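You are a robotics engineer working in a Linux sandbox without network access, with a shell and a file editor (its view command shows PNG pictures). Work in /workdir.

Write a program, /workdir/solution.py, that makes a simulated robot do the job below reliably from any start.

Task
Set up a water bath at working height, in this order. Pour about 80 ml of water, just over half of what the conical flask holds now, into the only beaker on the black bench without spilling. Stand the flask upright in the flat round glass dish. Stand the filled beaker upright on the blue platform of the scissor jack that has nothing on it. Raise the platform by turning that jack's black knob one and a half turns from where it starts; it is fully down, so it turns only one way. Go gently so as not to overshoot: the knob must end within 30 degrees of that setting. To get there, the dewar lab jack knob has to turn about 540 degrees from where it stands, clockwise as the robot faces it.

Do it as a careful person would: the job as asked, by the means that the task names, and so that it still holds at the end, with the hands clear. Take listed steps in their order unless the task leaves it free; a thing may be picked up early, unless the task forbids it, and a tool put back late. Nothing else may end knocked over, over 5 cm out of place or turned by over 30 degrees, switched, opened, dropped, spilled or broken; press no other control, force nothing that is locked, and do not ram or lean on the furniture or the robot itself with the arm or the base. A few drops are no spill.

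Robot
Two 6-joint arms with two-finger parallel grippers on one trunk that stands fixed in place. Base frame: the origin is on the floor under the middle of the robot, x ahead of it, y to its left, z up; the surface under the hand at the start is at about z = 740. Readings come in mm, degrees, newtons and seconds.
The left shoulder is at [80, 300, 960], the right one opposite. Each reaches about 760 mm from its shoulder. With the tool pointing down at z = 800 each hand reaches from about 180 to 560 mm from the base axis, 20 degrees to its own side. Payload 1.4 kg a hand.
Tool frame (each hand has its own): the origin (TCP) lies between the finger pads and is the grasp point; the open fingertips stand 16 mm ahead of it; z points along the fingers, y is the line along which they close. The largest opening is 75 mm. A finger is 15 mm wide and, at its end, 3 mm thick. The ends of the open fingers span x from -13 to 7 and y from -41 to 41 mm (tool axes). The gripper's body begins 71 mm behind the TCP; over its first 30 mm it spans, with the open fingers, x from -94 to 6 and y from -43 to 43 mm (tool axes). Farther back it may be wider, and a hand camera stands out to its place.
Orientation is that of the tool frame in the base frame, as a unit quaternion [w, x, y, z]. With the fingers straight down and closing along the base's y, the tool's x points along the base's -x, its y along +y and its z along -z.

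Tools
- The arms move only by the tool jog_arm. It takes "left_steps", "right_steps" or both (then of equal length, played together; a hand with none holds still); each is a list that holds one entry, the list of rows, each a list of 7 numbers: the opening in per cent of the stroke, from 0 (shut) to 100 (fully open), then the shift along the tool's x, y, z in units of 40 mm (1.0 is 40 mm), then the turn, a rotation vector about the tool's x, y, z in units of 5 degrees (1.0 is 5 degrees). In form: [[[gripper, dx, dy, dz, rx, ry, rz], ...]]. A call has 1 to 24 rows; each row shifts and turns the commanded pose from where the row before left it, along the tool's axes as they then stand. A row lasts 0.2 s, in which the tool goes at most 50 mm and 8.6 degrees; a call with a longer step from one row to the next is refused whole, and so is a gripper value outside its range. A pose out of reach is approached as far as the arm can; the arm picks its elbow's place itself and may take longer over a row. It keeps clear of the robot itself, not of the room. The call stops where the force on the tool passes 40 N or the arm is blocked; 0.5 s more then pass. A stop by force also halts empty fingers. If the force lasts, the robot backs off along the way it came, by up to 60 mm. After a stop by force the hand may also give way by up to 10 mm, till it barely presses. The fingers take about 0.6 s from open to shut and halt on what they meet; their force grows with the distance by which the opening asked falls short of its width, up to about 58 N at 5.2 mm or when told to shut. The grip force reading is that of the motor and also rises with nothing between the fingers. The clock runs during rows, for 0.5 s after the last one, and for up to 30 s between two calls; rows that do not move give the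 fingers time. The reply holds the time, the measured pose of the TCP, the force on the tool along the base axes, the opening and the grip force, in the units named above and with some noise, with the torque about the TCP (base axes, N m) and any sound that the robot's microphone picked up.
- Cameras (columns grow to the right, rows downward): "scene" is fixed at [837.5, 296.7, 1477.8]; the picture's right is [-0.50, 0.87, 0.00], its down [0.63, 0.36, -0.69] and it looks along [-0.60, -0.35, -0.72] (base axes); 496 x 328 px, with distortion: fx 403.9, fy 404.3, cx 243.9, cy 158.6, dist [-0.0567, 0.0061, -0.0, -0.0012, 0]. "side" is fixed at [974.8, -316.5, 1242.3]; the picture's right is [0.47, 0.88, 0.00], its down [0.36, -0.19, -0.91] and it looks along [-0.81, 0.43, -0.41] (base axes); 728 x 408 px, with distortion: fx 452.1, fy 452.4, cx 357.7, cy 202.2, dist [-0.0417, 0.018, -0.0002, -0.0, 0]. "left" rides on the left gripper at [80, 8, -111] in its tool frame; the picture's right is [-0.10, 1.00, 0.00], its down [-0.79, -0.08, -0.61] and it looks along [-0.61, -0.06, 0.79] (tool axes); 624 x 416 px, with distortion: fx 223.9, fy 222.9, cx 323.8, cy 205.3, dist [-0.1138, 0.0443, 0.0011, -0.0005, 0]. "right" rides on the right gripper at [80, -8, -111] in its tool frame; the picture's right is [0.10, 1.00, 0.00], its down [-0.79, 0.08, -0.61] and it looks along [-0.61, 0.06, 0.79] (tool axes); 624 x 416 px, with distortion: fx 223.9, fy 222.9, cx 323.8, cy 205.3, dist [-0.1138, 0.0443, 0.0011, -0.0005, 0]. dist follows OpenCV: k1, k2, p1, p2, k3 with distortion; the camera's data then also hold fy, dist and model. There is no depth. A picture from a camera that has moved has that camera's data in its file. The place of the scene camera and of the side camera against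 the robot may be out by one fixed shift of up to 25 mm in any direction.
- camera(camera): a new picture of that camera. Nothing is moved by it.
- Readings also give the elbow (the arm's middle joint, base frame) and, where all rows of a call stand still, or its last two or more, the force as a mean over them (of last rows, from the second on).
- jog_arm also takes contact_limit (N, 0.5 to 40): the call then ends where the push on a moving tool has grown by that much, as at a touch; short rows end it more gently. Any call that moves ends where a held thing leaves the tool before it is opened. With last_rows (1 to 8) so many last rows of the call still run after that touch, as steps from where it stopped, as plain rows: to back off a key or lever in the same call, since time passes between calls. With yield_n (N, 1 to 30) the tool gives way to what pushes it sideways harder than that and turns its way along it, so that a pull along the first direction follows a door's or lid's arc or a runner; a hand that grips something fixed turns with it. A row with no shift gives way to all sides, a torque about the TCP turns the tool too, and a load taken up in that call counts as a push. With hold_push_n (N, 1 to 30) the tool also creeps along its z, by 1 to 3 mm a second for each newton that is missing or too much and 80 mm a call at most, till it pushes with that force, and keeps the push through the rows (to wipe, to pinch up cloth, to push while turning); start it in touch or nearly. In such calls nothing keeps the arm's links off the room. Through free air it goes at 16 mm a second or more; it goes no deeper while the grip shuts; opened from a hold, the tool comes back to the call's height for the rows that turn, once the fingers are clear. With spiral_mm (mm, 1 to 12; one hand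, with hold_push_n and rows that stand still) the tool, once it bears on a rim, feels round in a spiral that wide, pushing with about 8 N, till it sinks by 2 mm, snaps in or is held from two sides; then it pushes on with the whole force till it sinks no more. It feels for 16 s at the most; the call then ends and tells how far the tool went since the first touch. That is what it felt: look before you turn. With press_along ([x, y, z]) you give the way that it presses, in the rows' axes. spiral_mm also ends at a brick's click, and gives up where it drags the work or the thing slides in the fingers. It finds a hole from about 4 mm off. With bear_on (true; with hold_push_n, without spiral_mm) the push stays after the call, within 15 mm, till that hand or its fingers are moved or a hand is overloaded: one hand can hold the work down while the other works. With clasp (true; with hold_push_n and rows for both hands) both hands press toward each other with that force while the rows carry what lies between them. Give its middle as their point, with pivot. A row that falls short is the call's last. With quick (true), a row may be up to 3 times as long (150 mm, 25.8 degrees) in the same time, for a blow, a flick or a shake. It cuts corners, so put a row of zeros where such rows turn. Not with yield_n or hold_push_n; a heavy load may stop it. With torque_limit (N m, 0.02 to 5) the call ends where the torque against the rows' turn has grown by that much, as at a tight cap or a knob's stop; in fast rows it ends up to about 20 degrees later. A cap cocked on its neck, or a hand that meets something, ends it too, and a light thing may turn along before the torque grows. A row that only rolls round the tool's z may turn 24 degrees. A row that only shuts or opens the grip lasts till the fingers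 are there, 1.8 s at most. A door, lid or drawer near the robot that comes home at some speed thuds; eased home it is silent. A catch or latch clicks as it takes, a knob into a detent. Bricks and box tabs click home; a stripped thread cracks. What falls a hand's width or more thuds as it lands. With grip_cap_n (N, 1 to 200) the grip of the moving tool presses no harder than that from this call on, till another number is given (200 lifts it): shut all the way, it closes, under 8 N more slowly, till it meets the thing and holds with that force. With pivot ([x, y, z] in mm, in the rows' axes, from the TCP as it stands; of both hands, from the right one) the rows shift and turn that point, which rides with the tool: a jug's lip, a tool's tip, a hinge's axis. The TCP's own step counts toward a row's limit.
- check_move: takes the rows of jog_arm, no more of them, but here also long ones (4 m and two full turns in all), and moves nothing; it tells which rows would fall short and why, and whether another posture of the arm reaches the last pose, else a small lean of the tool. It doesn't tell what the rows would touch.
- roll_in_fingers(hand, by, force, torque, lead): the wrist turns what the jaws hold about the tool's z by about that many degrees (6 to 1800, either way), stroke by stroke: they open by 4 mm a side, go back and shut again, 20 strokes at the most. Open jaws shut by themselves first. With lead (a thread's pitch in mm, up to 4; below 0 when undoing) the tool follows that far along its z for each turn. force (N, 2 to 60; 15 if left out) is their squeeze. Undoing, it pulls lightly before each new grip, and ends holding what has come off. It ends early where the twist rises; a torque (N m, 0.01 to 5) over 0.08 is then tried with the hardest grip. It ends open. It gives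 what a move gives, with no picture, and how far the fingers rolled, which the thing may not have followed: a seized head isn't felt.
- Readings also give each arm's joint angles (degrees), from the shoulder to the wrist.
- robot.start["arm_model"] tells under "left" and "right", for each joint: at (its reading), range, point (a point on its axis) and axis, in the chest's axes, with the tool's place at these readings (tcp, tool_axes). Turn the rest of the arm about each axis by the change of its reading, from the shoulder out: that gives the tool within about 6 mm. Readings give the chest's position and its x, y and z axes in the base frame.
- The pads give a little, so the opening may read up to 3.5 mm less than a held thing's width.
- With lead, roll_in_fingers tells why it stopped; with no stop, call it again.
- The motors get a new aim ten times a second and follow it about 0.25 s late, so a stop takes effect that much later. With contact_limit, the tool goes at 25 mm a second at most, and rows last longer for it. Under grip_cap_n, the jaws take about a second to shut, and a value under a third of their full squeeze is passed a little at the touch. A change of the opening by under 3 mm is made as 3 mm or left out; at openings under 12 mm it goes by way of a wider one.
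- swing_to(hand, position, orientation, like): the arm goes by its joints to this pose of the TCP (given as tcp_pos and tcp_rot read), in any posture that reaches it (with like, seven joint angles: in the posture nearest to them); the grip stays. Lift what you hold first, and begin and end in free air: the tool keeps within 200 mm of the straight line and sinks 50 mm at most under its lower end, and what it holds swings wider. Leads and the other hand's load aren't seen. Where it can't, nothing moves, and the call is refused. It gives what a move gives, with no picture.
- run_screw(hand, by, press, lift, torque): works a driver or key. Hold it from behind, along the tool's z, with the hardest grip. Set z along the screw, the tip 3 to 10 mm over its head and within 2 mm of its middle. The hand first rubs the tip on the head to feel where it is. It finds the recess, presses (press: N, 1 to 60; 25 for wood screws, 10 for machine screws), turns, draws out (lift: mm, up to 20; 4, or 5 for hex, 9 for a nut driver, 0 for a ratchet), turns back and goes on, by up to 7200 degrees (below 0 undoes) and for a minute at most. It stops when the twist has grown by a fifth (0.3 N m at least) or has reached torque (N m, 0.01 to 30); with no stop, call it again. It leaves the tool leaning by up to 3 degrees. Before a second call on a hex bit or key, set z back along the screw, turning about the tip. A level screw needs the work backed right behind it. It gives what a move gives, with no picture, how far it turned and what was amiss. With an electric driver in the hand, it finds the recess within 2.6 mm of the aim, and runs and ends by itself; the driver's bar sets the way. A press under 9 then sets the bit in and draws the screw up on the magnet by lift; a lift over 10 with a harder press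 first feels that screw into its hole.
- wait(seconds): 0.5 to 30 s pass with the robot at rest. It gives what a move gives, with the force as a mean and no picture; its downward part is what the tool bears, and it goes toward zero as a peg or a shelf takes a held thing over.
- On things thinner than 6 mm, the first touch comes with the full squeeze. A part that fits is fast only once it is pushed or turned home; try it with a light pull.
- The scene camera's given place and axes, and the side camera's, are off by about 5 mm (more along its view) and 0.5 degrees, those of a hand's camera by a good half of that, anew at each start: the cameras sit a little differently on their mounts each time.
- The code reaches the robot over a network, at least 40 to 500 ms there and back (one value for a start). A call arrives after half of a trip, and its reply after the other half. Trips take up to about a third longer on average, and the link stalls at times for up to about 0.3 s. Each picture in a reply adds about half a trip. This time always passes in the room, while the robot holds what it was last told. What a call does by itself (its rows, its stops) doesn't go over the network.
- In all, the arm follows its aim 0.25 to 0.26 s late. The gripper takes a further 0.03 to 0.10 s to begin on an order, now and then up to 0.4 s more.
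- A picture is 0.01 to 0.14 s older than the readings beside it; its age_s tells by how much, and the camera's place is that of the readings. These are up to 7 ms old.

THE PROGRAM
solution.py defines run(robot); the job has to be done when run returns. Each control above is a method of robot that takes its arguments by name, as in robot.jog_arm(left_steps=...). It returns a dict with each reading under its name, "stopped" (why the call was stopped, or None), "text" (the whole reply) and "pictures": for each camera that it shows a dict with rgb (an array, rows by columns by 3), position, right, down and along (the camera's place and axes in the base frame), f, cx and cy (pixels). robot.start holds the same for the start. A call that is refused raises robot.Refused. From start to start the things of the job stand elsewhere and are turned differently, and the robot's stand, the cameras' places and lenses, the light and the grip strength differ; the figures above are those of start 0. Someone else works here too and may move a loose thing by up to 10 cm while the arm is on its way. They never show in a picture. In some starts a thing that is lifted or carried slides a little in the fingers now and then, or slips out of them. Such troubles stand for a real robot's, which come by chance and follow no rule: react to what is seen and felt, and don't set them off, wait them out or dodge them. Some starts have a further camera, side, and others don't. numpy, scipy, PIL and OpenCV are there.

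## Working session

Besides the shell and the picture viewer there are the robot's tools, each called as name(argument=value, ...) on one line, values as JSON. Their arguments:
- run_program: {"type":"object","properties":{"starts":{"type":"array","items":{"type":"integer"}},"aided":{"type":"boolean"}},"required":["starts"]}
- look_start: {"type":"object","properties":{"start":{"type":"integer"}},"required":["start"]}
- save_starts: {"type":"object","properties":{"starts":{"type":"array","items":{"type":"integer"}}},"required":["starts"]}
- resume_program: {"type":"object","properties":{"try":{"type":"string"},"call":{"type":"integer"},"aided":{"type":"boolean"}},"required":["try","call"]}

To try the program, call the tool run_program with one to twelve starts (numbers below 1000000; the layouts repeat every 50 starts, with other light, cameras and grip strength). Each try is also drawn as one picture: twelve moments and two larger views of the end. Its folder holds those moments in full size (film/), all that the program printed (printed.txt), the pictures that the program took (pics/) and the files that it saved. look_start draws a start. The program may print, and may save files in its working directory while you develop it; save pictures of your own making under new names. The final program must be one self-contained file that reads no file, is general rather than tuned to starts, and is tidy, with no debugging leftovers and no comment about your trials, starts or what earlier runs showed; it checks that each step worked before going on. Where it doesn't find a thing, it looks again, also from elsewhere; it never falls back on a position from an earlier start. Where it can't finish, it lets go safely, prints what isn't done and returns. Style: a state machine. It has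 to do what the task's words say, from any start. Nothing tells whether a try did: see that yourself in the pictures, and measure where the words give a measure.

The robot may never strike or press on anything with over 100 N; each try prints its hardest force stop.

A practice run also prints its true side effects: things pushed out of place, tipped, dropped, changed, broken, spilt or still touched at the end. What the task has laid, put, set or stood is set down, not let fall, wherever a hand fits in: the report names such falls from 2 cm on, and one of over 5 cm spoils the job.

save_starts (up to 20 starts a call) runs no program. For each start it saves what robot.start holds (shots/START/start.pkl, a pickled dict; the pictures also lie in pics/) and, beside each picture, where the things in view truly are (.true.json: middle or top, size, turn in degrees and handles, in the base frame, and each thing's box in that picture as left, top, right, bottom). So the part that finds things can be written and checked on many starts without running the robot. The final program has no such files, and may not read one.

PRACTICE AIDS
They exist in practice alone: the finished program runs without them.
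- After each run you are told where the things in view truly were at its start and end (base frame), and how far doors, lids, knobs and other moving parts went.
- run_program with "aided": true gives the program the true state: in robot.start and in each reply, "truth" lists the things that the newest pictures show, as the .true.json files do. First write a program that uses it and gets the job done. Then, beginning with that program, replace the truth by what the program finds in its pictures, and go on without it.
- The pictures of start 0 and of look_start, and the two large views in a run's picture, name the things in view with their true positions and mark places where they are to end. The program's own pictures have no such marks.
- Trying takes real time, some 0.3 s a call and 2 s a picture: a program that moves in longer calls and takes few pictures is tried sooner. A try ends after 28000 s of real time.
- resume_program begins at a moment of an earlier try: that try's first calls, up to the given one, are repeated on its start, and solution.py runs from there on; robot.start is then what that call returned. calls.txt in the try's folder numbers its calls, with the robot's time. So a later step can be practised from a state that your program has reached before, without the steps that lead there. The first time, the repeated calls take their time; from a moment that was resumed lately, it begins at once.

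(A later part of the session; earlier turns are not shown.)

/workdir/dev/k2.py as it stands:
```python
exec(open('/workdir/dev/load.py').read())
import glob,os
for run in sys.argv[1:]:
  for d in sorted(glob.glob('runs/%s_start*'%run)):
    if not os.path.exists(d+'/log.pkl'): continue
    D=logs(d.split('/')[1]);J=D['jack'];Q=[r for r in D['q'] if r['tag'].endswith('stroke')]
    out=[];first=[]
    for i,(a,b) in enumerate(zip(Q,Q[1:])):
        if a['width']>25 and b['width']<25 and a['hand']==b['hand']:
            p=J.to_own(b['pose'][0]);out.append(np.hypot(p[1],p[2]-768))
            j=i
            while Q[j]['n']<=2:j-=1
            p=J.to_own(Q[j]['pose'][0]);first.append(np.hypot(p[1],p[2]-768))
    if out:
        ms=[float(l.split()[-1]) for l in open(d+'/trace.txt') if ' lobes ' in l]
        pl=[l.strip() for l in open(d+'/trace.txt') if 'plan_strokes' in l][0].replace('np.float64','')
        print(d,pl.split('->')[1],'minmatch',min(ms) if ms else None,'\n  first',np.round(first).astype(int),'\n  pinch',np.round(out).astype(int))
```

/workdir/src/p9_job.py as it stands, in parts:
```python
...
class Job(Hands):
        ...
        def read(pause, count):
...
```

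run_program(starts=[127,110,111,112], aided=true)

```text
start 127: the program ran to its end; ended at 935 s after 584 calls; force stops 0; side effects: none; picture: runs/033_start127/film.png
truly, at the start (base frame, mm): conical flask middle [442.0, -248.0, 812.0], turned -51.0 degrees; lab beaker middle [621.0, 216.0, 787.0], turned -76.0 degrees; petri dish middle [225.0, -190.0, 747.0], turned 148.0 degrees; dewar lab jack top top [587.0, -92.0, 796.0], turned -135.0 degrees; dewar lab jack knob middle [518.0, -23.0, 768.0], turned to -0.0 degrees (shut 0.0, open 5040.0); soapy water tray middle [338.0, -409.0, 761.0], turned -135.0 degrees; ultrasonic cleaner start key middle [538.0, -457.0, 815.0], slid to -0.0 (shut 0.0, open 2.0); foam pad middle [480.0, -528.0, 882.0]; slit foam collar middle [480.0, -532.0, 907.0]; ultrasonic cleaner lid middle [471.0, -536.0, 867.0], turned to -0.0 degrees (shut 0.0, open 100.0); ultrasonic cleaner middle [479.0, -541.0, 802.0], turned -136.0 degrees; spare lead plug middle [584.0, -453.0, 748.0], turned -135.0 degrees; dewar lab jack platform middle [587.0, -92.0, 793.0], slid to -0.0 (shut 0.0, open 126.0); dewar lab jack upper outer arm middle [609.0, -114.0, 779.0], turned to -0.0 degrees (shut -2.0, open 62.0); dewar lab jack upper inner arm middle [565.0, -70.0, 779.0], turned to -0.0 degrees (shut -2.0, open 62.0); dewar lab jack lower outer arm middle [618.0, -123.0, 764.0], turned to -0.0 degrees (shut -2.0, open 62.0)
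truly, at the end (base frame, mm): conical flask middle [223.0, -185.0, 824.0], turned -62.0 degrees; lab beaker middle [590.0, -92.0, 857.0], turned -105.0 degrees; petri dish middle [223.0, -186.0, 747.0], turned 148.0 degrees; dewar lab jack top top [587.0, -91.0, 809.0], turned -135.0 degrees; dewar lab jack knob middle [519.0, -24.0, 775.0], turned to 538.6 degrees (shut 0.0, open 5040.0); slit foam collar middle [480.0, -532.0, 907.0]; foam pad middle [480.0, -528.0, 882.0]; ultrasonic cleaner lid middle [471.0, -536.0, 867.0], turned to -0.0 degrees (shut 0.0, open 100.0); ultrasonic cleaner start key middle [538.0, -457.0, 815.0], slid to -0.0 (shut 0.0, open 2.0); soapy water tray middle [338.0, -409.0, 761.0], turned -135.0 degrees; ultrasonic cleaner middle [479.0, -541.0, 802.0], turned -136.0 degrees; spare lead plug middle [584.0, -453.0, 748.0], turned -135.0 degrees; lower rod holder bolt middle [627.0, -699.0, 1075.0], turned to 0.0 degrees (shut 0.0, open 360.0); lower rod holder middle [601.0, -725.0, 1078.0], slid to 0.0 (shut 0.0, open 170.0); dewar lab jack platform middle [587.0, -91.0, 807.0], slid to 13.5 (shut 0.0, open 126.0); method sheet middle [664.0, -375.0, 740.0], its own corners [[639.0, -219.0, 740.0], [509.0, -346.0, 740.0], [688.0, -530.0, 740.0], [818.0, -404.0, 740.0]], 100% lying open
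truly, parts that move: dewar lab jack knob turns from 0 (shut) to 5040 (open) degrees: -0 at the start, -0 to 538.6 on the way, 538.6 at the end; ultrasonic cleaner start key slides from 0 (shut) to 2 (open) mm: -0 at the start, -0 to -0 on the way, -0 at the end; ultrasonic cleaner lid turns from 0 (shut) to 100 (open) degrees: -0 at the start, -0 to -0 on the way, -0 at the end; dewar lab jack platform slides from 0 (shut) to 126 (open) mm: -0 at the start, -0 to 13.5 on the way, 13.5 at the end; dewar lab jack upper outer arm turns from -2 (shut) to 62 (open) degrees: -0 at the start, -0 to 4.8 on the way, 4.8 at the end; dewar lab jack upper inner arm turns from -2 (shut) to 62 (open) degrees: -0 at the start, -0 to 4.8 on the way, 4.8 at the end; dewar lab jack lower outer arm turns from -2 (shut) to 62 (open) degrees: -0 at the start, -0 to 4.8 on the way, 4.8 at the end; dewar lab jack lower inner arm turns from -2 (shut) to 62 (open) degrees: -0 at the start, -0 to 2.4 on the way, 2.4 at the end
Trouble: the beaker has slid in the fingers
Trouble: the beaker has slid in the fingers

start 110: the program ran to its end; ended at 583 s after 408 calls; force stops 0; side effects: none; picture: runs/033_start110/film.png
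truly, at the start (base frame, mm): conical flask middle [530.0, -182.0, 812.0], turned 4.0 degrees; lab beaker middle [350.0, 230.0, 787.0], turned 177.0 degrees; petri dish middle [421.0, -315.0, 747.0], turned -117.0 degrees; dewar lab jack top top [530.0, 0.0, 796.0], turned -90.0 degrees; dewar lab jack knob middle [433.0, 0.0, 768.0], turned to -0.0 degrees (shut 0.0, open 5040.0); lid middle [590.0, 360.0, 829.0], turned -90.0 degrees; wiping cloth middle [407.0, 478.0, 741.0], its own corners [[284.0, 604.0, 741.0], [280.0, 365.0, 741.0], [521.0, 358.0, 741.0], [526.0, 597.0, 741.0]], 100% lying open; silica sand jar middle [590.0, 360.0, 786.0], turned -90.0 degrees; soapy water tray middle [578.0, -400.0, 761.0], turned -90.0 degrees; lid middle [590.0, 440.0, 829.0], turned -90.0 degrees; silica gel jar middle [590.0, 440.0, 786.0], turned -90.0 degrees; front organiser lid middle [697.0, 277.0, 896.0], turned to -0.0 degrees (shut 0.0, open 100.0); lab thermometer middle [310.0, -550.0, 745.0], turned -90.0 degrees; dewar lab jack thrust collar middle [440.0, 0.0, 768.0], slid to -0.0 (shut -2.0, open 70.0); marker pen middle [380.0, -600.0, 749.0], turned -90.0 degrees; dewar lab jack upper inner arm middle [498.0, 0.0, 779.0], turned to -0.0 degrees (shut -2.0, open 62.0)
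truly, at the end (base frame, mm): conical flask middle [424.0, -316.0, 824.0], turned 9.0 degrees; lab beaker middle [536.0, -1.0, 857.0], turned -150.0 degrees; petri dish middle [424.0, -316.0, 747.0], turned -116.0 degrees; dewar lab jack top top [532.0, 0.0, 809.0], turned -90.0 degrees; dewar lab jack knob middle [436.0, -1.0, 775.0], turned to 539.5 degrees (shut 0.0, open 5040.0); lid middle [590.0, 360.0, 829.0], turned -90.0 degrees; lid middle [590.0, 440.0, 829.0], turned -90.0 degrees; front organiser lid middle [697.0, 277.0, 896.0], turned to -0.0 degrees (shut 0.0, open 100.0); silica sand jar middle [590.0, 360.0, 786.0], turned -90.0 degrees; soapy water tray middle [578.0, -400.0, 761.0], turned -90.0 degrees; silica gel jar middle [590.0, 440.0, 786.0], turned -90.0 degrees; wiping cloth middle [407.0, 478.0, 741.0], its own corners [[284.0, 604.0, 741.0], [280.0, 365.0, 741.0], [521.0, 358.0, 741.0], [526.0, 597.0, 741.0]], 100% lying open; slit foam collar middle [765.0, -386.0, 907.0]; second organiser lid middle [754.0, 277.0, 896.0], turned to -0.0 degrees (shut 0.0, open 100.0); foam pad middle [762.0, -384.0, 882.0]; lab thermometer middle [310.0, -550.0, 745.0], turned -90.0 degrees
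truly, parts that move: dewar lab jack knob turns from 0 (shut) to 5040 (open) degrees: -0 at the start, -0 to 539.5 on the way, 539.5 at the end; front organiser lid turns from 0 (shut) to 100 (open) degrees: -0 at the start, -0 to -0 on the way, -0 at the end; dewar lab jack thrust collar slides from -2 (shut) to 70 (open) mm: -0 at the start, -0 to 6.8 on the way, 6.8 at the end; dewar lab jack upper inner arm turns from -2 (shut) to 62 (open) degrees: -0 at the start, -0 to 4.8 on the way, 4.8 at the end; dewar lab jack platform slides from 0 (shut) to 126 (open) mm: -0 at the start, -0 to 13.5 on the way, 13.5 at the end; dewar lab jack lower inner arm turns from -2 (shut) to 62 (open) degrees: -0 at the start, -0 to 2.4 on the way, 2.4 at the end; dewar lab jack upper outer arm turns from -2 (shut) to 62 (open) degrees: -0 at the start, -0 to 4.8 on the way, 4.8 at the end; dewar lab jack lower outer arm turns from -2 (shut) to 62 (open) degrees: -0 at the start, -0 to 4.8 on the way, 4.8 at the end

start 111: the program ran to its end; ended at 852 s after 448 calls; force stops 0; side effects: none; picture: runs/033_start111/film.png
truly, at the start (base frame, mm): conical flask middle [535.0, -201.0, 812.0], turned 41.0 degrees; lab beaker middle [408.0, 217.0, 787.0], turned 102.0 degrees; petri dish middle [374.0, -307.0, 747.0], turned 119.0 degrees; dewar lab jack top top [480.0, 0.0, 796.0], turned -90.0 degrees; dewar lab jack knob middle [383.0, 0.0, 768.0], turned to -0.0 degrees (shut 0.0, open 5040.0); lid middle [540.0, 360.0, 829.0], turned -90.0 degrees; silica sand jar middle [540.0, 360.0, 786.0], turned -90.0 degrees; lid middle [540.0, 440.0, 829.0], turned -90.0 degrees; soapy water tray middle [528.0, -400.0, 761.0], turned -90.0 degrees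; silica gel jar middle [540.0, 440.0, 786.0], turned -90.0 degrees; wiping cloth middle [357.0, 478.0, 741.0], its own corners [[234.0, 604.0, 741.0], [230.0, 365.0, 741.0], [471.0, 358.0, 741.0], [476.0, 597.0, 741.0]], 100% lying open; front organiser lid middle [647.0, 277.0, 896.0], turned to -0.0 degrees (shut 0.0, open 100.0); second organiser lid middle [704.0, 277.0, 896.0], turned to -0.0 degrees (shut 0.0, open 100.0); ultrasonic cleaner start key middle [704.0, -293.0, 815.0], slid to -0.0 (shut 0.0, open 2.0); dewar lab jack thrust collar middle [390.0, 0.0, 768.0], slid to -0.0 (shut -2.0, open 70.0); dewar lab jack platform middle [480.0, 0.0, 793.0], slid to -0.0 (shut 0.0, open 126.0)
truly, at the end (base frame, mm): conical flask middle [372.0, -309.0, 824.0], turned 26.0 degrees; lab beaker middle [479.0, -3.0, 857.0], turned 109.0 degrees; petri dish middle [373.0, -309.0, 747.0], turned 115.0 degrees; dewar lab jack top top [477.0, 0.0, 810.0], turned -90.0 degrees; dewar lab jack knob middle [381.0, 0.0, 775.0], turned to 540.3 degrees (shut 0.0, open 5040.0); lid middle [540.0, 360.0, 829.0], turned -90.0 degrees; lid middle [540.0, 440.0, 829.0], turned -90.0 degrees; front organiser lid middle [647.0, 277.0, 896.0], turned to -0.0 degrees (shut 0.0, open 100.0); silica sand jar middle [540.0, 360.0, 786.0], turned -90.0 degrees; silica gel jar middle [540.0, 440.0, 786.0], turned -90.0 degrees; soapy water tray middle [528.0, -400.0, 761.0], turned -90.0 degrees; slit foam collar middle [715.0, -386.0, 907.0]; second organiser lid middle [704.0, 277.0, 896.0], turned to -0.0 degrees (shut 0.0, open 100.0); foam pad middle [712.0, -384.0, 882.0]; ultrasonic cleaner lid middle [712.0, -396.0, 867.0], turned to -0.0 degrees (shut 0.0, open 100.0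); wiping cloth middle [357.0, 478.0, 741.0], its own corners [[234.0, 604.0, 741.0], [230.0, 365.0, 741.0], [471.0, 358.0, 741.0], [476.0, 597.0, 741.0]], 100% lying open
truly, parts that move: dewar lab jack knob turns from 0 (shut) to 5040 (open) degrees: -0 at the start, -0 to 540.3 on the way, 540.3 at the end; front organiser lid turns from 0 (shut) to 100 (open) degrees: -0 at the start, -0 to -0 on the way, -0 at the end; second organiser lid turns from 0 (shut) to 100 (open) degrees: -0 at the start, -0 to -0 on the way, -0 at the end; ultrasonic cleaner start key slides from 0 (shut) to 2 (open) mm: -0 at the start, -0 to -0 on the way, -0 at the end; dewar lab jack thrust collar slides from -2 (shut) to 70 (open) mm: -0 at the start, -0 to 6.8 on the way, 6.8 at the end; dewar lab jack platform slides from 0 (shut) to 126 (open) mm: -0 at the start, -0 to 13.5 on the way, 13.5 at the end; dewar lab jack lower inner arm turns from -2 (shut) to 62 (open) degrees: -0 at the start, -0 to 2.4 on the way, 2.4 at the end; dewar lab jack upper outer arm turns from -2 (shut) to 62 (open) degrees: -0 at the start, -0 to 4.9 on the way, 4.9 at the end

start 112: the program ran to its end; ended at 860 s after 487 calls; force stops 0; side effects: none; picture: runs/033_start112/film.png
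truly, at the start (base frame, mm): conical flask middle [566.0, -171.0, 812.0], turned -86.0 degrees; lab beaker middle [342.0, 174.0, 787.0], turned -22.0 degrees; petri dish middle [452.0, -189.0, 747.0], turned 89.0 degrees; dewar lab jack top top [530.0, 0.0, 796.0], turned -90.0 degrees; dewar lab jack knob middle [433.0, 0.0, 768.0], turned to -0.0 degrees (shut 0.0, open 5040.0); lid middle [590.0, 360.0, 829.0], turned -90.0 degrees; silica sand jar middle [590.0, 360.0, 786.0], turned -90.0 degrees; wiping cloth middle [407.0, 478.0, 741.0], its own corners [[284.0, 604.0, 741.0], [280.0, 365.0, 741.0], [521.0, 358.0, 741.0], [526.0, 597.0, 741.0]], 100% lying open; soapy water tray middle [578.0, -400.0, 761.0], turned -90.0 degrees; silica gel jar middle [590.0, 440.0, 786.0], turned -90.0 degrees; front organiser lid middle [697.0, 277.0, 896.0], turned to -0.0 degrees (shut 0.0, open 100.0); lab thermometer middle [310.0, -550.0, 745.0], turned -90.0 degrees; dewar lab jack thrust collar middle [440.0, 0.0, 768.0], slid to -0.0 (shut -2.0, open 70.0); marker pen middle [380.0, -600.0, 749.0], turned -90.0 degrees; dewar lab jack upper inner arm middle [498.0, 0.0, 779.0], turned to -0.0 degrees (shut -2.0, open 62.0); dewar lab jack lower inner arm middle [486.0, 0.0, 764.0], turned to -0.0 degrees (shut -2.0, open 62.0)
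truly, at the end (base frame, mm): conical flask middle [451.0, -189.0, 824.0], turned -89.0 degrees; lab beaker middle [530.0, -2.0, 857.0], turned -11.0 degrees; petri dish middle [451.0, -189.0, 747.0], turned 89.0 degrees; dewar lab jack top top [532.0, 0.0, 809.0], turned -90.0 degrees; dewar lab jack knob middle [436.0, -1.0, 775.0], turned to 538.9 degrees (shut 0.0, open 5040.0); lid middle [590.0, 360.0, 829.0], turned -90.0 degrees; front organiser lid middle [697.0, 277.0, 896.0], turned to -0.0 degrees (shut 0.0, open 100.0); silica sand jar middle [590.0, 360.0, 786.0], turned -90.0 degrees; soapy water tray middle [578.0, -400.0, 761.0], turned -90.0 degrees; wiping cloth middle [407.0, 478.0, 741.0], its own corners [[284.0, 604.0, 741.0], [280.0, 365.0, 741.0], [521.0, 358.0, 741.0], [526.0, 597.0, 741.0]], 100% lying open; slit foam collar middle [765.0, -386.0, 907.0]; second organiser lid middle [754.0, 277.0, 896.0], turned to -0.0 degrees (shut 0.0, open 100.0); foam pad middle [762.0, -384.0, 882.0]; lab thermometer middle [310.0, -550.0, 745.0], turned -90.0 degrees; ultrasonic cleaner lid middle [762.0, -396.0, 867.0], turned to -0.0 degrees (shut 0.0, open 100.0); marker pen middle [380.0, -600.0, 749.0], turned -90.0 degrees
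truly, parts that move: dewar lab jack knob turns from 0 (shut) to 5040 (open) degrees: -0 at the start, -0 to 538.9 on the way, 538.9 at the end; front organiser lid turns from 0 (shut) to 100 (open) degrees: -0 at the start, -0 to -0 on the way, -0 at the end; dewar lab jack thrust collar slides from -2 (shut) to 70 (open) mm: -0 at the start, -0 to 6.8 on the way, 6.8 at the end; dewar lab jack upper inner arm turns from -2 (shut) to 62 (open) degrees: -0 at the start, -0 to 4.8 on the way, 4.8 at the end; dewar lab jack lower inner arm turns from -2 (shut) to 62 (open) degrees: -0 at the start, -0 to 2.4 on the way, 2.4 at the end; second organiser lid turns from 0 (shut) to 100 (open) degrees: -0 at the start, -0 to -0 on the way, -0 at the end; dewar lab jack platform slides from 0 (shut) to 126 (open) mm: -0 at the start, -0 to 13.5 on the way, 13.5 at the end; dewar lab jack upper outer arm turns from -2 (shut) to 62 (open) degrees: -0 at the start, -0 to 4.8 on the way, 4.8 at the end
Trouble: the flask has slid in the fingers
```

```bash
cd /workdir; cat > dev/sum.py <<'EOF'
import sys,glob,re
for run in sys.argv[1:]:
  for d in sorted(glob.glob('/workdir/runs/%s_start*'%run)):
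    try: L=open(d+'/trace.txt').read().split('\n')
    except OSError: print(d,'no trace');continue
    ml=[l.split() for l in L if ' ML ' in l]
    print(d.split('/')[-1],'ML last',[m[2] for m in ml[-3:]],'max true tilt',max([int(m[8]) for m in ml if m[8]!='None'] or [0]),'first water',next((m[8] for m in ml if float(m[2])>0),None),'floor',ml and ml[0][4])
    kn=[re.findall(r'sum (\S+) truth (\S+)',l)[0] for l in L if 'KNOB' in l]
    print('   knob err',[round(float(a)-float(b)) for a,b in kn if b!='None'],'minmatch',min([float(l.split()[-1]) for l in L if ' lobes ' in l] or [0]))
    for l in L:
        if ('!!' in l and not l.startswith(' ')) or 'LEAN' in l: print('   ',l.strip()[:200])
EOF
python3 dev/sum.py 033; python3 dev/k2.py 033; grep -v "ML \|lobes\|read_knob" runs/033_start127/trace.txt | cut -c1-200 | tail -60
```

```text
033_start110 ML last ['79.3', '79.3', '79.3'] max true tilt 90 first water 84 floor 4.25
   knob err [0, -1, -1, 0, -1, 0, 0, -1, 0, 0, -1, 0, -1, -1, 0, 0, 0, -1] minmatch 0.72
    284 LEAN m 1.13 [ 419.91 -321.29  751.5 ] [0. 2. 0.] true 1
033_start111 ML last ['78.4', '78.4', '78.4'] max true tilt 89 first water 83 floor 3.00
   knob err [0, -1, 0, 0, 0, -1, -1, -1, 0, 1, -1, 0, 0, -1, 0, -1, 0, -1] minmatch 0.7
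    316 LEAN m 1.13 [ 366.23 -318.36  751.5 ] [ 0. -2.  0.] true 2
033_start112 ML last ['77.5', '77.5', '77.5'] max true tilt 89 first water 83 floor 3.00
   knob err [0, 1, 0, 0, 0, 1, 1, 0, 0, 1, 0, 0, -1, -1, 1, 0, 0, -1] minmatch 0.69
    244 stand_flask !! Trouble('the flask has slid in the fingers')
    353 LEAN m 1.09 [ 451.08 -197.7   751.5 ] [-2.  0.  0.] true 0
033_start127 ML last ['77.5', '77.5', '77.5'] max true tilt 89 first water 83 floor 3.50
   knob err [0, -2, -1, -2, 0, -1, 0, -1, -1, 0, 1, -1, -1, -2, 0, -1, 0, -2] minmatch 0.56
    105 arrange !! Trouble('the beaker has slid in the fingers')
    509 LEAN m 0.93 [ 227.03 -184.78  751.5 ] [-1. -1.  0.] true 2
    541 stand_beaker !! Trouble('the beaker has slid in the fingers')
runs/033_start110  ('left', 1, (43.75), (8.75)) minmatch 0.72 
  first [27 27 27 27 27 27 27 28 27 27 28 27 27 28 28 29 30] 
  pinch [27 27 26 27 27 27 27 27 27 27 28 27 27 28 28 29 30]
runs/033_start111  ('left', 1, (40.0), (5.0)) minmatch 0.7 
  first [27 28 28 28 29 28 29 28 28 28 28 28 28 29 28 29 29] 
  pinch [27 28 28 27 28 28 28 28 28 28 29 27 28 29 29 29 29]
runs/033_start112  ('left', 1, (42.5), (7.5)) minmatch 0.69 
  first [27 26 27 28 27 27 28 28 29 29 29 30 30 32 31 34 34] 
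  pinch [27 26 26 27 27 27 27 28 28 28 29 30 30 31 31 34 34]
runs/033_start127  ('right', -1, (-13.75), (-48.75)) minmatch 0.56 
  first [27 26 27 29 30 30 31 30 30 30 31 32 32 32 32 33 33] 
  pinch [27 26 27 29 29 29 31 30 29 30 31 32 32 32 31 32 33]
    415 spot ['dish'] -> [ 225.86 -186.4   740.  ] 
  415 locate ['dish', 'right'] -> [ 225.86 -186.4   740.  ] 
      420 spot ['flask'] -> [ 450.49 -244.4   740.  ] 
    437 FIT flask foot shift [-4.  -1.   3.1] ddip -2.0 m 1.13 true tilt 1
    437 FIT flask foot shift [  4.5   0.  -11.9] ddip 2.0 m 0.71 true tilt 1
    437 FIT flask foot shift [-2.1 -1.   0. ] ddip -1.0 m 1.33 true tilt 1
    437 check_grip ['right'] ->  [(34.6, np.float64(54.0))]
  437 take ['right', 'flask', 55] -> None [(34.6, np.float64(54.0))]
    444 FIT flask foot shift [ 4.3  1.  -4.4] ddip 2.0 m 1.10 true tilt 1
    444 FIT flask foot shift [  9.    1.  -11.7] ddip 4.0 m 0.79 true tilt 1
    444 FIT flask foot shift [1.  2.5 0. ] ddip 0.5 m 1.26 true tilt 1
    444 check_grip ['right'] ->  [(34.3, np.float64(54.5))]
    444 spot ['dish'] -> [ 223.86 -186.4   740.  ] 
  444 aim_at_dish ['right'] -> [ 223.86 -186.4   740.  ] 
    451 FIT flask foot shift [17.   1.  -3.3] ddip 8.0 m 0.40 true tilt 1
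    451 FIT flask foot shift [ 28.2   1.  -15.1] ddip 12.0 m 0.36 true tilt 1
    451 FIT flask foot shift [27.5 -3.   3.2] ddip 13.5 m 0.45 true tilt 1
    451 check_grip ['right'] ->  [(34.3, np.float64(54.5))]
    451 spot ['dish'] -> None 
    459 touch_down ['right'] -> 757.3114661738391 
    496 let_go ['right'] -> None [('conical', [223.0, -185.0, 824.0], 2), ('lab bea', [400.0, -44.0, 787.0], 0), ('petri d', [223.0, -186.0, 747.0], 0)]
  496 seat_flask ['right'] -> None 
496 stand_flask [] -> check_flask 
509 LEAN m 0.93 [ 227.03 -184.78  751.5 ] [-1. -1.  0.] true 2
513 check_flask [] -> step_done 
    518 spot ['beaker'] -> [401.15 -42.59 740.  ] 
  518 locate ['beaker', 'left'] -> [401.15 -42.59 740.  ] 
      523 spot ['beaker'] -> [399.15 -40.59 740.  ] 
    541 FIT beaker foot shift [1.5 1.  7.6] ddip 2.0 m 0.30 true tilt 1
    541 FIT beaker foot shift [-14.7  -1.  -33.4] ddip -10.0 m 0.79 true tilt 1
    541 check_grip !! Trouble('the beaker has slid in the fingers')
  541 take !! Trouble('the beaker has slid in the fingers')
541 stand_beaker !! Trouble('the beaker has slid in the fingers')
        548 touch_down ['left'] -> 740.1962799873231 
      548 lower ['left'] -> True 
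      554 let_go ['left'] -> None [('conical', [223.0, -185.0, 824.0], 2), ('lab bea', [404.0, -47.0, 787.0], 0), ('petri d', [223.0, -186.0, 747.0], 0)]
    554 stand ['left'] -> None 
  554 free_hand ['left'] -> None 
  555 free_hand ['right'] -> None 
  588 survey [] -> None {'dish': [225.0, -182.8, 740.0], 'flask': [225.0, -182.8, 751.5], 'beaker': [405.1, -46.0, 740.0]}
588 recover [] -> next_step 
    595 spot ['beaker'] -> [404.33 -44.71 740.  ] 
  595 locate ['beaker', 'left'] -> [404.33 -44.71 740.  ] 
      600 spot ['beaker'] -> [401.33 -44.21 740.  ] 
    616 FIT beaker foot shift [ 3.5  0.  -1.4] ddip 4.0 m 0.86 true tilt 0
    616 FIT beaker foot shift [-13.   -1.  -12.2] ddip -12.0 m 0.09 true tilt 0
    616 check_grip ['left'] ->  [(68.6, np.float64(34.9))]
  616 take ['left', 'beaker', 35] -> None [(68.6, np.float64(34.9))]
    623 FIT beaker foot shift [ 0.  -1.  -1.5] ddip 0.0 m 0.91 true tilt 1
    623 FIT beaker foot shift [ -4.3   0.  -11.9] ddip -4.0 m 0.11 true tilt 1
      632 touch_down ['left'] -> 794.4900427235004 
    632 lower ['left'] -> True 
    638 let_go ['left'] -> None [('conical', [223.0, -185.0, 824.0], 2), ('lab bea', [590.0, -92.0, 843.0], 0), ('petri d', [223.0, -186.0, 747.0], 0)]
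  638 stand ['left'] -> None 
638 stand_beaker [] -> check_beaker 
  641 spot ['beaker'] -> [590.42 -91.2  796.  ] 
641 check_beaker [] -> step_done 
  646 plan_strokes [] -> ('right', -1, np.float64(-13.75), np.float64(-48.75)) 
927 turn_knob [] -> step_done 
935 withdraw [] -> None 
```

View /workdir/runs/033_start127/film.png

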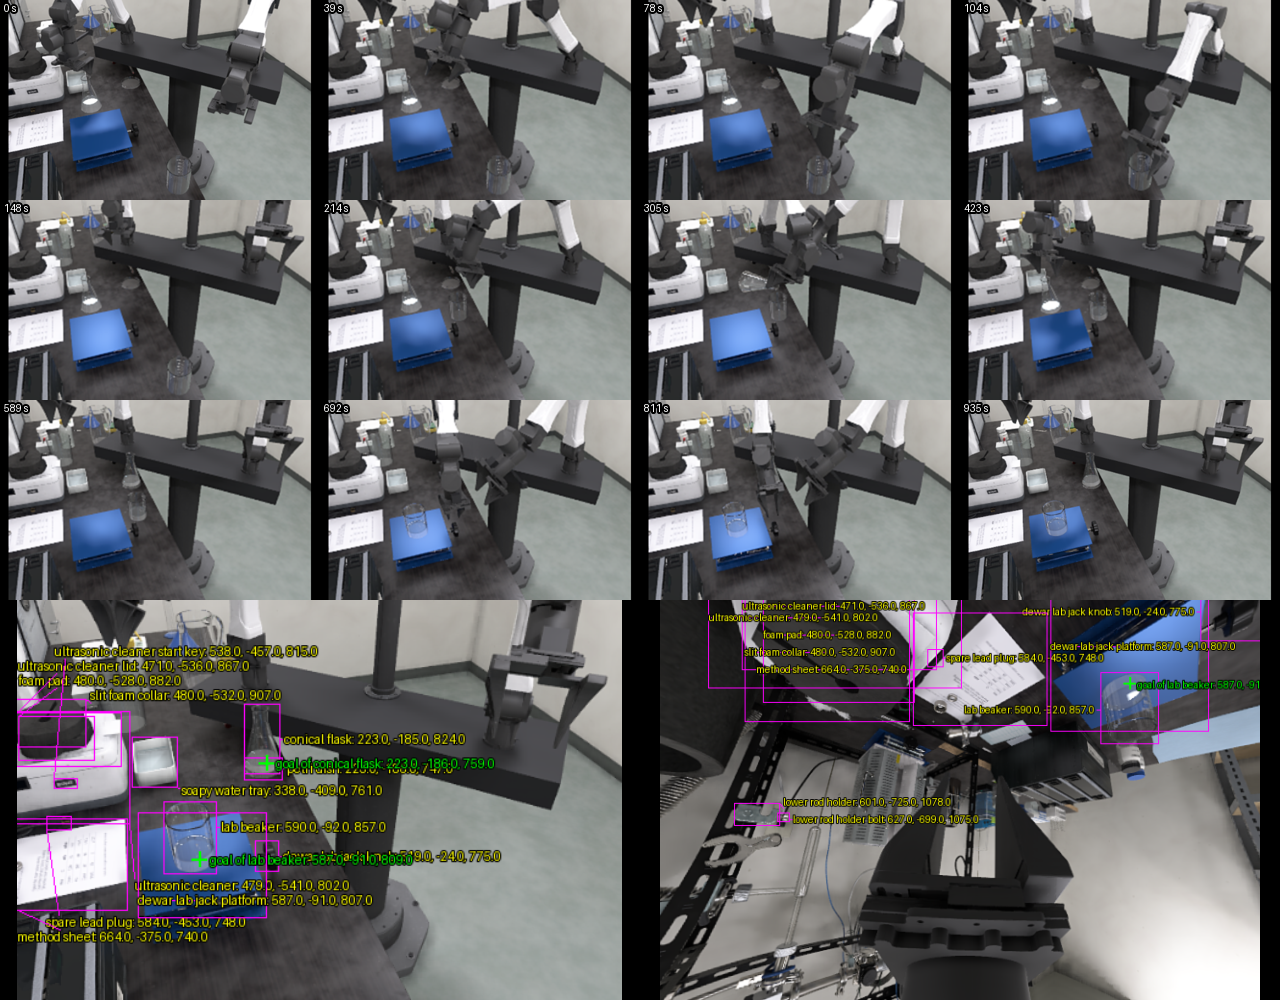

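run_program(starts=[113,114,116,117], aided=true)

```text
start 113: the program ran to its end; ended at 646 s after 439 calls; force stops 0; side effects: none; picture: runs/034_start113/film.png
truly, at the start (base frame, mm): conical flask middle [586.0, -129.0, 812.0], turned 77.0 degrees; lab beaker middle [493.0, 279.0, 787.0], turned -26.0 degrees; petri dish middle [455.0, -320.0, 747.0], turned -112.0 degrees; dewar lab jack top top [580.0, 50.0, 796.0], turned -90.0 degrees; dewar lab jack knob middle [483.0, 50.0, 768.0], turned to -0.0 degrees (shut 0.0, open 5040.0); lab thermometer middle [360.0, -500.0, 745.0], turned -90.0 degrees; soapy water tray middle [628.0, -350.0, 761.0], turned -90.0 degrees; lid middle [640.0, 410.0, 829.0], turned -90.0 degrees; wiping cloth middle [457.0, 528.0, 741.0], its own corners [[334.0, 654.0, 741.0], [330.0, 415.0, 741.0], [571.0, 408.0, 741.0], [576.0, 647.0, 741.0]], 100% lying open; silica sand jar middle [640.0, 410.0, 786.0], turned -90.0 degrees; marker pen middle [430.0, -550.0, 749.0], turned -90.0 degrees; dewar lab jack thrust collar middle [490.0, 50.0, 768.0], slid to -0.0 (shut -2.0, open 70.0); lid middle [640.0, 490.0, 829.0], turned -90.0 degrees; dewar lab jack lower inner arm middle [536.0, 50.0, 764.0], turned to -0.0 degrees (shut -2.0, open 62.0); silica gel jar middle [640.0, 490.0, 786.0], turned -90.0 degrees; dewar lab jack platform middle [580.0, 50.0, 793.0], slid to -0.0 (shut 0.0, open 126.0)
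truly, at the end (base frame, mm): conical flask middle [456.0, -320.0, 824.0], turned 55.0 degrees; lab beaker middle [581.0, 50.0, 857.0], turned -47.0 degrees; petri dish middle [455.0, -320.0, 747.0], turned -113.0 degrees; dewar lab jack top top [581.0, 50.0, 809.0], turned -90.0 degrees; dewar lab jack knob middle [485.0, 50.0, 775.0], turned to 537.5 degrees (shut 0.0, open 5040.0); lid middle [640.0, 410.0, 829.0], turned -90.0 degrees; lid middle [640.0, 490.0, 829.0], turned -90.0 degrees; lab thermometer middle [360.0, -500.0, 745.0], turned -90.0 degrees; front organiser lid middle [747.0, 327.0, 896.0], turned to -0.0 degrees (shut 0.0, open 100.0); silica sand jar middle [640.0, 410.0, 786.0], turned -90.0 degrees; wiping cloth middle [457.0, 528.0, 741.0], its own corners [[334.0, 654.0, 741.0], [330.0, 415.0, 741.0], [571.0, 408.0, 741.0], [576.0, 647.0, 741.0]], 100% lying open; marker pen middle [430.0, -550.0, 749.0], turned -90.0 degrees; soapy water tray middle [628.0, -350.0, 761.0], turned -90.0 degrees; silica gel jar middle [640.0, 490.0, 786.0], turned -90.0 degrees; second organiser lid middle [804.0, 327.0, 896.0], turned to -0.0 degrees (shut 0.0, open 100.0); slit foam collar middle [815.0, -336.0, 907.0]
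truly, parts that move: dewar lab jack knob turns from 0 (shut) to 5040 (open) degrees: -0 at the start, -0 to 537.5 on the way, 537.5 at the end; dewar lab jack thrust collar slides from -2 (shut) to 70 (open) mm: -0 at the start, -0 to 6.8 on the way, 6.8 at the end; dewar lab jack lower inner arm turns from -2 (shut) to 62 (open) degrees: -0 at the start, -0 to 2.4 on the way, 2.4 at the end; dewar lab jack platform slides from 0 (shut) to 126 (open) mm: -0 at the start, -0 to 13.4 on the way, 13.4 at the end; dewar lab jack upper outer arm turns from -2 (shut) to 62 (open) degrees: -0 at the start, -0 to 4.8 on the way, 4.8 at the end; dewar lab jack lower outer arm turns from -2 (shut) to 62 (open) degrees: -0 at the start, -0 to 4.8 on the way, 4.8 at the end; front organiser lid turns from 0 (shut) to 100 (open) degrees: -0 at the start, -0 to -0 on the way, -0 at the end; second organiser lid turns from 0 (shut) to 100 (open) degrees: -0 at the start, -0 to -0 on the way, -0 at the end

start 114: the program ran to its end; ended at 720 s after 491 calls; force stops 0; side effects: none; picture: runs/034_start114/film.png
truly, at the start (base frame, mm): conical flask middle [611.0, -181.0, 812.0], turned 119.0 degrees; lab beaker middle [377.0, 164.0, 787.0], turned -134.0 degrees; petri dish middle [421.0, -295.0, 747.0], turned -109.0 degrees; dewar lab jack top top [580.0, 0.0, 796.0], turned -90.0 degrees; dewar lab jack knob middle [483.0, 0.0, 768.0], turned to -0.0 degrees (shut 0.0, open 5040.0); wiping cloth middle [457.0, 478.0, 741.0], its own corners [[334.0, 604.0, 741.0], [330.0, 365.0, 741.0], [571.0, 358.0, 741.0], [576.0, 597.0, 741.0]], 100% lying open; lid middle [640.0, 360.0, 829.0], turned -90.0 degrees; silica sand jar middle [640.0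, 360.0, 786.0], turned -90.0 degrees; soapy water tray middle [628.0, -400.0, 761.0], turned -90.0 degrees; lid middle [640.0, 440.0, 829.0], turned -90.0 degrees; lab thermometer middle [360.0, -550.0, 745.0], turned -90.0 degrees; silica gel jar middle [640.0, 440.0, 786.0], turned -90.0 degrees; marker pen middle [430.0, -600.0, 749.0], turned -90.0 degrees; dewar lab jack thrust collar middle [490.0, 0.0, 768.0], slid to -0.0 (shut -2.0, open 70.0); front organiser lid middle [747.0, 277.0, 896.0], turned to -0.0 degrees (shut 0.0, open 100.0); dewar lab jack lower inner arm middle [536.0, 0.0, 764.0], turned to -0.0 degrees (shut -2.0, open 62.0)
truly, at the end (base frame, mm): conical flask middle [421.0, -298.0, 824.0], turned 105.0 degrees; lab beaker middle [580.0, -3.0, 857.0], turned -120.0 degrees; petri dish middle [421.0, -298.0, 747.0], turned -110.0 degrees; dewar lab jack top top [577.0, 0.0, 809.0], turned -90.0 degrees; dewar lab jack knob middle [481.0, 0.0, 775.0], turned to 539.2 degrees (shut 0.0, open 5040.0); lid middle [640.0, 360.0, 829.0], turned -90.0 degrees; lid middle [640.0, 440.0, 829.0], turned -90.0 degrees; wiping cloth middle [457.0, 478.0, 741.0], its own corners [[334.0, 604.0, 741.0], [330.0, 365.0, 741.0], [571.0, 358.0, 741.0], [576.0, 597.0, 741.0]], 100% lying open; silica sand jar middle [640.0, 360.0, 786.0], turned -90.0 degrees; silica gel jar middle [640.0, 440.0, 786.0], turned -90.0 degrees; front organiser lid middle [747.0, 277.0, 896.0], turned to -0.0 degrees (shut 0.0, open 100.0); soapy water tray middle [628.0, -400.0, 761.0], turned -90.0 degrees; lab thermometer middle [360.0, -550.0, 745.0], turned -90.0 degrees; marker pen middle [430.0, -600.0, 749.0], turned -90.0 degrees; slit foam collar middle [815.0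, -386.0, 907.0]; second organiser lid middle [804.0, 277.0, 896.0], turned to -0.0 degrees (shut 0.0, open 100.0)
truly, parts that move: dewar lab jack knob turns from 0 (shut) to 5040 (open) degrees: -0 at the start, -0 to 539.2 on the way, 539.2 at the end; dewar lab jack thrust collar slides from -2 (shut) to 70 (open) mm: -0 at the start, -0 to 6.8 on the way, 6.8 at the end; front organiser lid turns from 0 (shut) to 100 (open) degrees: -0 at the start, -0 to -0 on the way, -0 at the end; dewar lab jack lower inner arm turns from -2 (shut) to 62 (open) degrees: -0 at the start, -0 to 2.4 on the way, 2.4 at the end; dewar lab jack platform slides from 0 (shut) to 126 (open) mm: -0 at the start, -0 to 13.5 on the way, 13.5 at the end; dewar lab jack upper outer arm turns from -2 (shut) to 62 (open) degrees: -0 at the start, -0 to 4.8 on the way, 4.8 at the end; dewar lab jack lower outer arm turns from -2 (shut) to 62 (open) degrees: -0 at the start, -0 to 4.8 on the way, 4.8 at the end; second organiser lid turns from 0 (shut) to 100 (open) degrees: -0 at the start, -0 to -0 on the way, -0 at the end

start 116: the program ran to its end; ended at 694 s after 435 calls; force stops 0; side effects: none; picture: runs/034_start116/film.png
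truly, at the start (base frame, mm): conical flask middle [645.0, -257.0, 812.0], turned 83.0 degrees; lab beaker middle [485.0, 166.0, 787.0], turned 25.0 degrees; petri dish middle [432.0, -437.0, 747.0], turned -78.0 degrees; dewar lab jack top top [580.0, -50.0, 796.0], turned -90.0 degrees; dewar lab jack knob middle [483.0, -50.0, 768.0], turned to -0.0 degrees (shut 0.0, open 5040.0); wiping cloth middle [457.0, 428.0, 741.0], its own corners [[334.0, 554.0, 741.0], [330.0, 315.0, 741.0], [571.0, 308.0, 741.0], [576.0, 547.0, 741.0]], 100% lying open; lid middle [640.0, 310.0, 829.0], turned -90.0 degrees; lid middle [640.0, 390.0, 829.0], turned -90.0 degrees; silica sand jar middle [640.0, 310.0, 786.0], turned -90.0 degrees; silica gel jar middle [640.0, 390.0, 786.0], turned -90.0 degrees; dewar lab jack thrust collar middle [490.0, -50.0, 768.0], slid to -0.0 (shut -2.0, open 70.0); soapy water tray middle [628.0, -450.0, 761.0], turned -90.0 degrees; dewar lab jack lower inner arm middle [536.0, -50.0, 764.0], turned to -0.0 degrees (shut -2.0, open 62.0); dewar lab jack upper inner arm middle [548.0, -50.0, 779.0], turned to -0.0 degrees (shut -2.0, open 62.0); dewar lab jack platform middle [580.0, -50.0, 793.0], slid to -0.0 (shut 0.0, open 126.0); lab thermometer middle [360.0, -600.0, 745.0], turned -90.0 degrees
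truly, at the end (base frame, mm): conical flask middle [433.0, -436.0, 824.0], turned 55.0 degrees; lab beaker middle [576.0, -49.0, 857.0], turned 9.0 degrees; petri dish middle [434.0, -436.0, 747.0], turned -78.0 degrees; dewar lab jack top top [577.0, -50.0, 809.0], turned -90.0 degrees; dewar lab jack knob middle [481.0, -50.0, 775.0], turned to 536.9 degrees (shut 0.0, open 5040.0); lid middle [640.0, 390.0, 829.0], turned -90.0 degrees; lid middle [640.0, 310.0, 829.0], turned -90.0 degrees; wiping cloth middle [457.0, 428.0, 741.0], its own corners [[334.0, 554.0, 741.0], [330.0, 315.0, 741.0], [571.0, 308.0, 741.0], [576.0, 547.0, 741.0]], 100% lying open; silica gel jar middle [640.0, 390.0, 786.0], turned -90.0 degrees; silica sand jar middle [640.0, 310.0, 786.0], turned -90.0 degrees; front organiser lid middle [747.0, 227.0, 896.0], turned to -0.0 degrees (shut 0.0, open 100.0); soapy water tray middle [628.0, -450.0, 761.0], turned -90.0 degrees; lab thermometer middle [360.0, -600.0, 745.0], turned -90.0 degrees; dewar lab jack thrust collar middle [489.0, -50.0, 775.0], slid to 6.8 (shut -2.0, open 70.0)
truly, parts that move: dewar lab jack knob turns from 0 (shut) to 5040 (open) degrees: -0 at the start, -0 to 536.9 on the way, 536.9 at the end; dewar lab jack thrust collar slides from -2 (shut) to 70 (open) mm: -0 at the start, -0 to 6.8 on the way, 6.8 at the end; dewar lab jack lower inner arm turns from -2 (shut) to 62 (open) degrees: -0 at the start, -0 to 2.4 on the way, 2.4 at the end; dewar lab jack upper inner arm turns from -2 (shut) to 62 (open) degrees: -0 at the start, -0 to 4.8 on the way, 4.8 at the end; dewar lab jack platform slides from 0 (shut) to 126 (open) mm: -0 at the start, -0 to 13.4 on the way, 13.4 at the end; front organiser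 lid turns from 0 (shut) to 100 (open) degrees: -0 at the start, -0 to -0 on the way, -0 at the end; dewar lab jack upper outer arm turns from -2 (shut) to 62 (open) degrees: -0 at the start, -0 to 4.8 on the way, 4.8 at the end; dewar lab jack lower outer arm turns from -2 (shut) to 62 (open) degrees: -0 at the start, -0 to 4.8 on the way, 4.8 at the end

start 117: the program ran to its end; ended at 797 s after 423 calls; force stops 0; side effects: none; picture: runs/034_start117/film.png
truly, at the start (base frame, mm): conical flask middle [562.0, -192.0, 812.0], turned -72.0 degrees; lab beaker middle [322.0, 186.0, 787.0], turned -136.0 degrees; petri dish middle [335.0, -267.0, 747.0], turned -9.0 degrees; dewar lab jack top top [530.0, 0.0, 796.0], turned -90.0 degrees; dewar lab jack knob middle [433.0, 0.0, 768.0], turned to -0.0 degrees (shut 0.0, open 5040.0); lid middle [590.0, 360.0, 829.0], turned -90.0 degrees; silica sand jar middle [590.0, 360.0, 786.0], turned -90.0 degrees; wiping cloth middle [407.0, 478.0, 741.0], its own corners [[284.0, 604.0, 741.0], [280.0, 365.0, 741.0], [521.0, 358.0, 741.0], [526.0, 597.0, 741.0]], 100% lying open; soapy water tray middle [578.0, -400.0, 761.0], turned -90.0 degrees; lid middle [590.0, 440.0, 829.0], turned -90.0 degrees; silica gel jar middle [590.0, 440.0, 786.0], turned -90.0 degrees; front organiser lid middle [697.0, 277.0, 896.0], turned to -0.0 degrees (shut 0.0, open 100.0); lab thermometer middle [310.0, -550.0, 745.0], turned -90.0 degrees; dewar lab jack thrust collar middle [440.0, 0.0, 768.0], slid to -0.0 (shut -2.0, open 70.0); marker pen middle [380.0, -600.0, 749.0], turned -90.0 degrees; dewar lab jack lower inner arm middle [486.0, 0.0, 764.0], turned to -0.0 degrees (shut -2.0, open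 62.0)
truly, at the end (base frame, mm): conical flask middle [336.0, -268.0, 824.0], turned -89.0 degrees; lab beaker middle [529.0, -2.0, 857.0], turned -103.0 degrees; petri dish middle [336.0, -268.0, 747.0], turned -13.0 degrees; dewar lab jack top top [528.0, 0.0, 809.0], turned -90.0 degrees; dewar lab jack knob middle [432.0, 0.0, 775.0], turned to 537.9 degrees (shut 0.0, open 5040.0); lid middle [590.0, 360.0, 829.0], turned -90.0 degrees; lid middle [590.0, 440.0, 829.0], turned -90.0 degrees; front organiser lid middle [697.0, 277.0, 896.0], turned to -0.0 degrees (shut 0.0, open 100.0); silica sand jar middle [590.0, 360.0, 786.0], turned -90.0 degrees; silica gel jar middle [590.0, 440.0, 786.0], turned -90.0 degrees; wiping cloth middle [407.0, 478.0, 741.0], its own corners [[284.0, 604.0, 741.0], [280.0, 365.0, 741.0], [521.0, 358.0, 741.0], [526.0, 597.0, 741.0]], 100% lying open; soapy water tray middle [578.0, -400.0, 761.0], turned -90.0 degrees; second organiser lid middle [754.0, 277.0, 896.0], turned to -0.0 degrees (shut 0.0, open 100.0); slit foam collar middle [765.0, -386.0, 907.0]; foam pad middle [762.0, -384.0, 882.0]; lab thermometer middle [310.0, -550.0, 745.0], turned -90.0 degrees
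truly, parts that move: dewar lab jack knob turns from 0 (shut) to 5040 (open) degrees: -0 at the start, -0 to 537.9 on the way, 537.9 at the end; front organiser lid turns from 0 (shut) to 100 (open) degrees: -0 at the start, -0 to -0 on the way, -0 at the end; dewar lab jack thrust collar slides from -2 (shut) to 70 (open) mm: -0 at the start, -0 to 6.8 on the way, 6.8 at the end; dewar lab jack lower inner arm turns from -2 (shut) to 62 (open) degrees: -0 at the start, -0 to 2.4 on the way, 2.4 at the end; second organiser lid turns from 0 (shut) to 100 (open) degrees: -0 at the start, -0 to -0 on the way, -0 at the end; dewar lab jack platform slides from 0 (shut) to 126 (open) mm: -0 at the start, -0 to 13.4 on the way, 13.4 at the end; dewar lab jack upper outer arm turns from -2 (shut) to 62 (open) degrees: -0 at the start, -0 to 4.8 on the way, 4.8 at the end; dewar lab jack lower outer arm turns from -2 (shut) to 62 (open) degrees: -0 at the start, -0 to 4.8 on the way, 4.8 at the end
```

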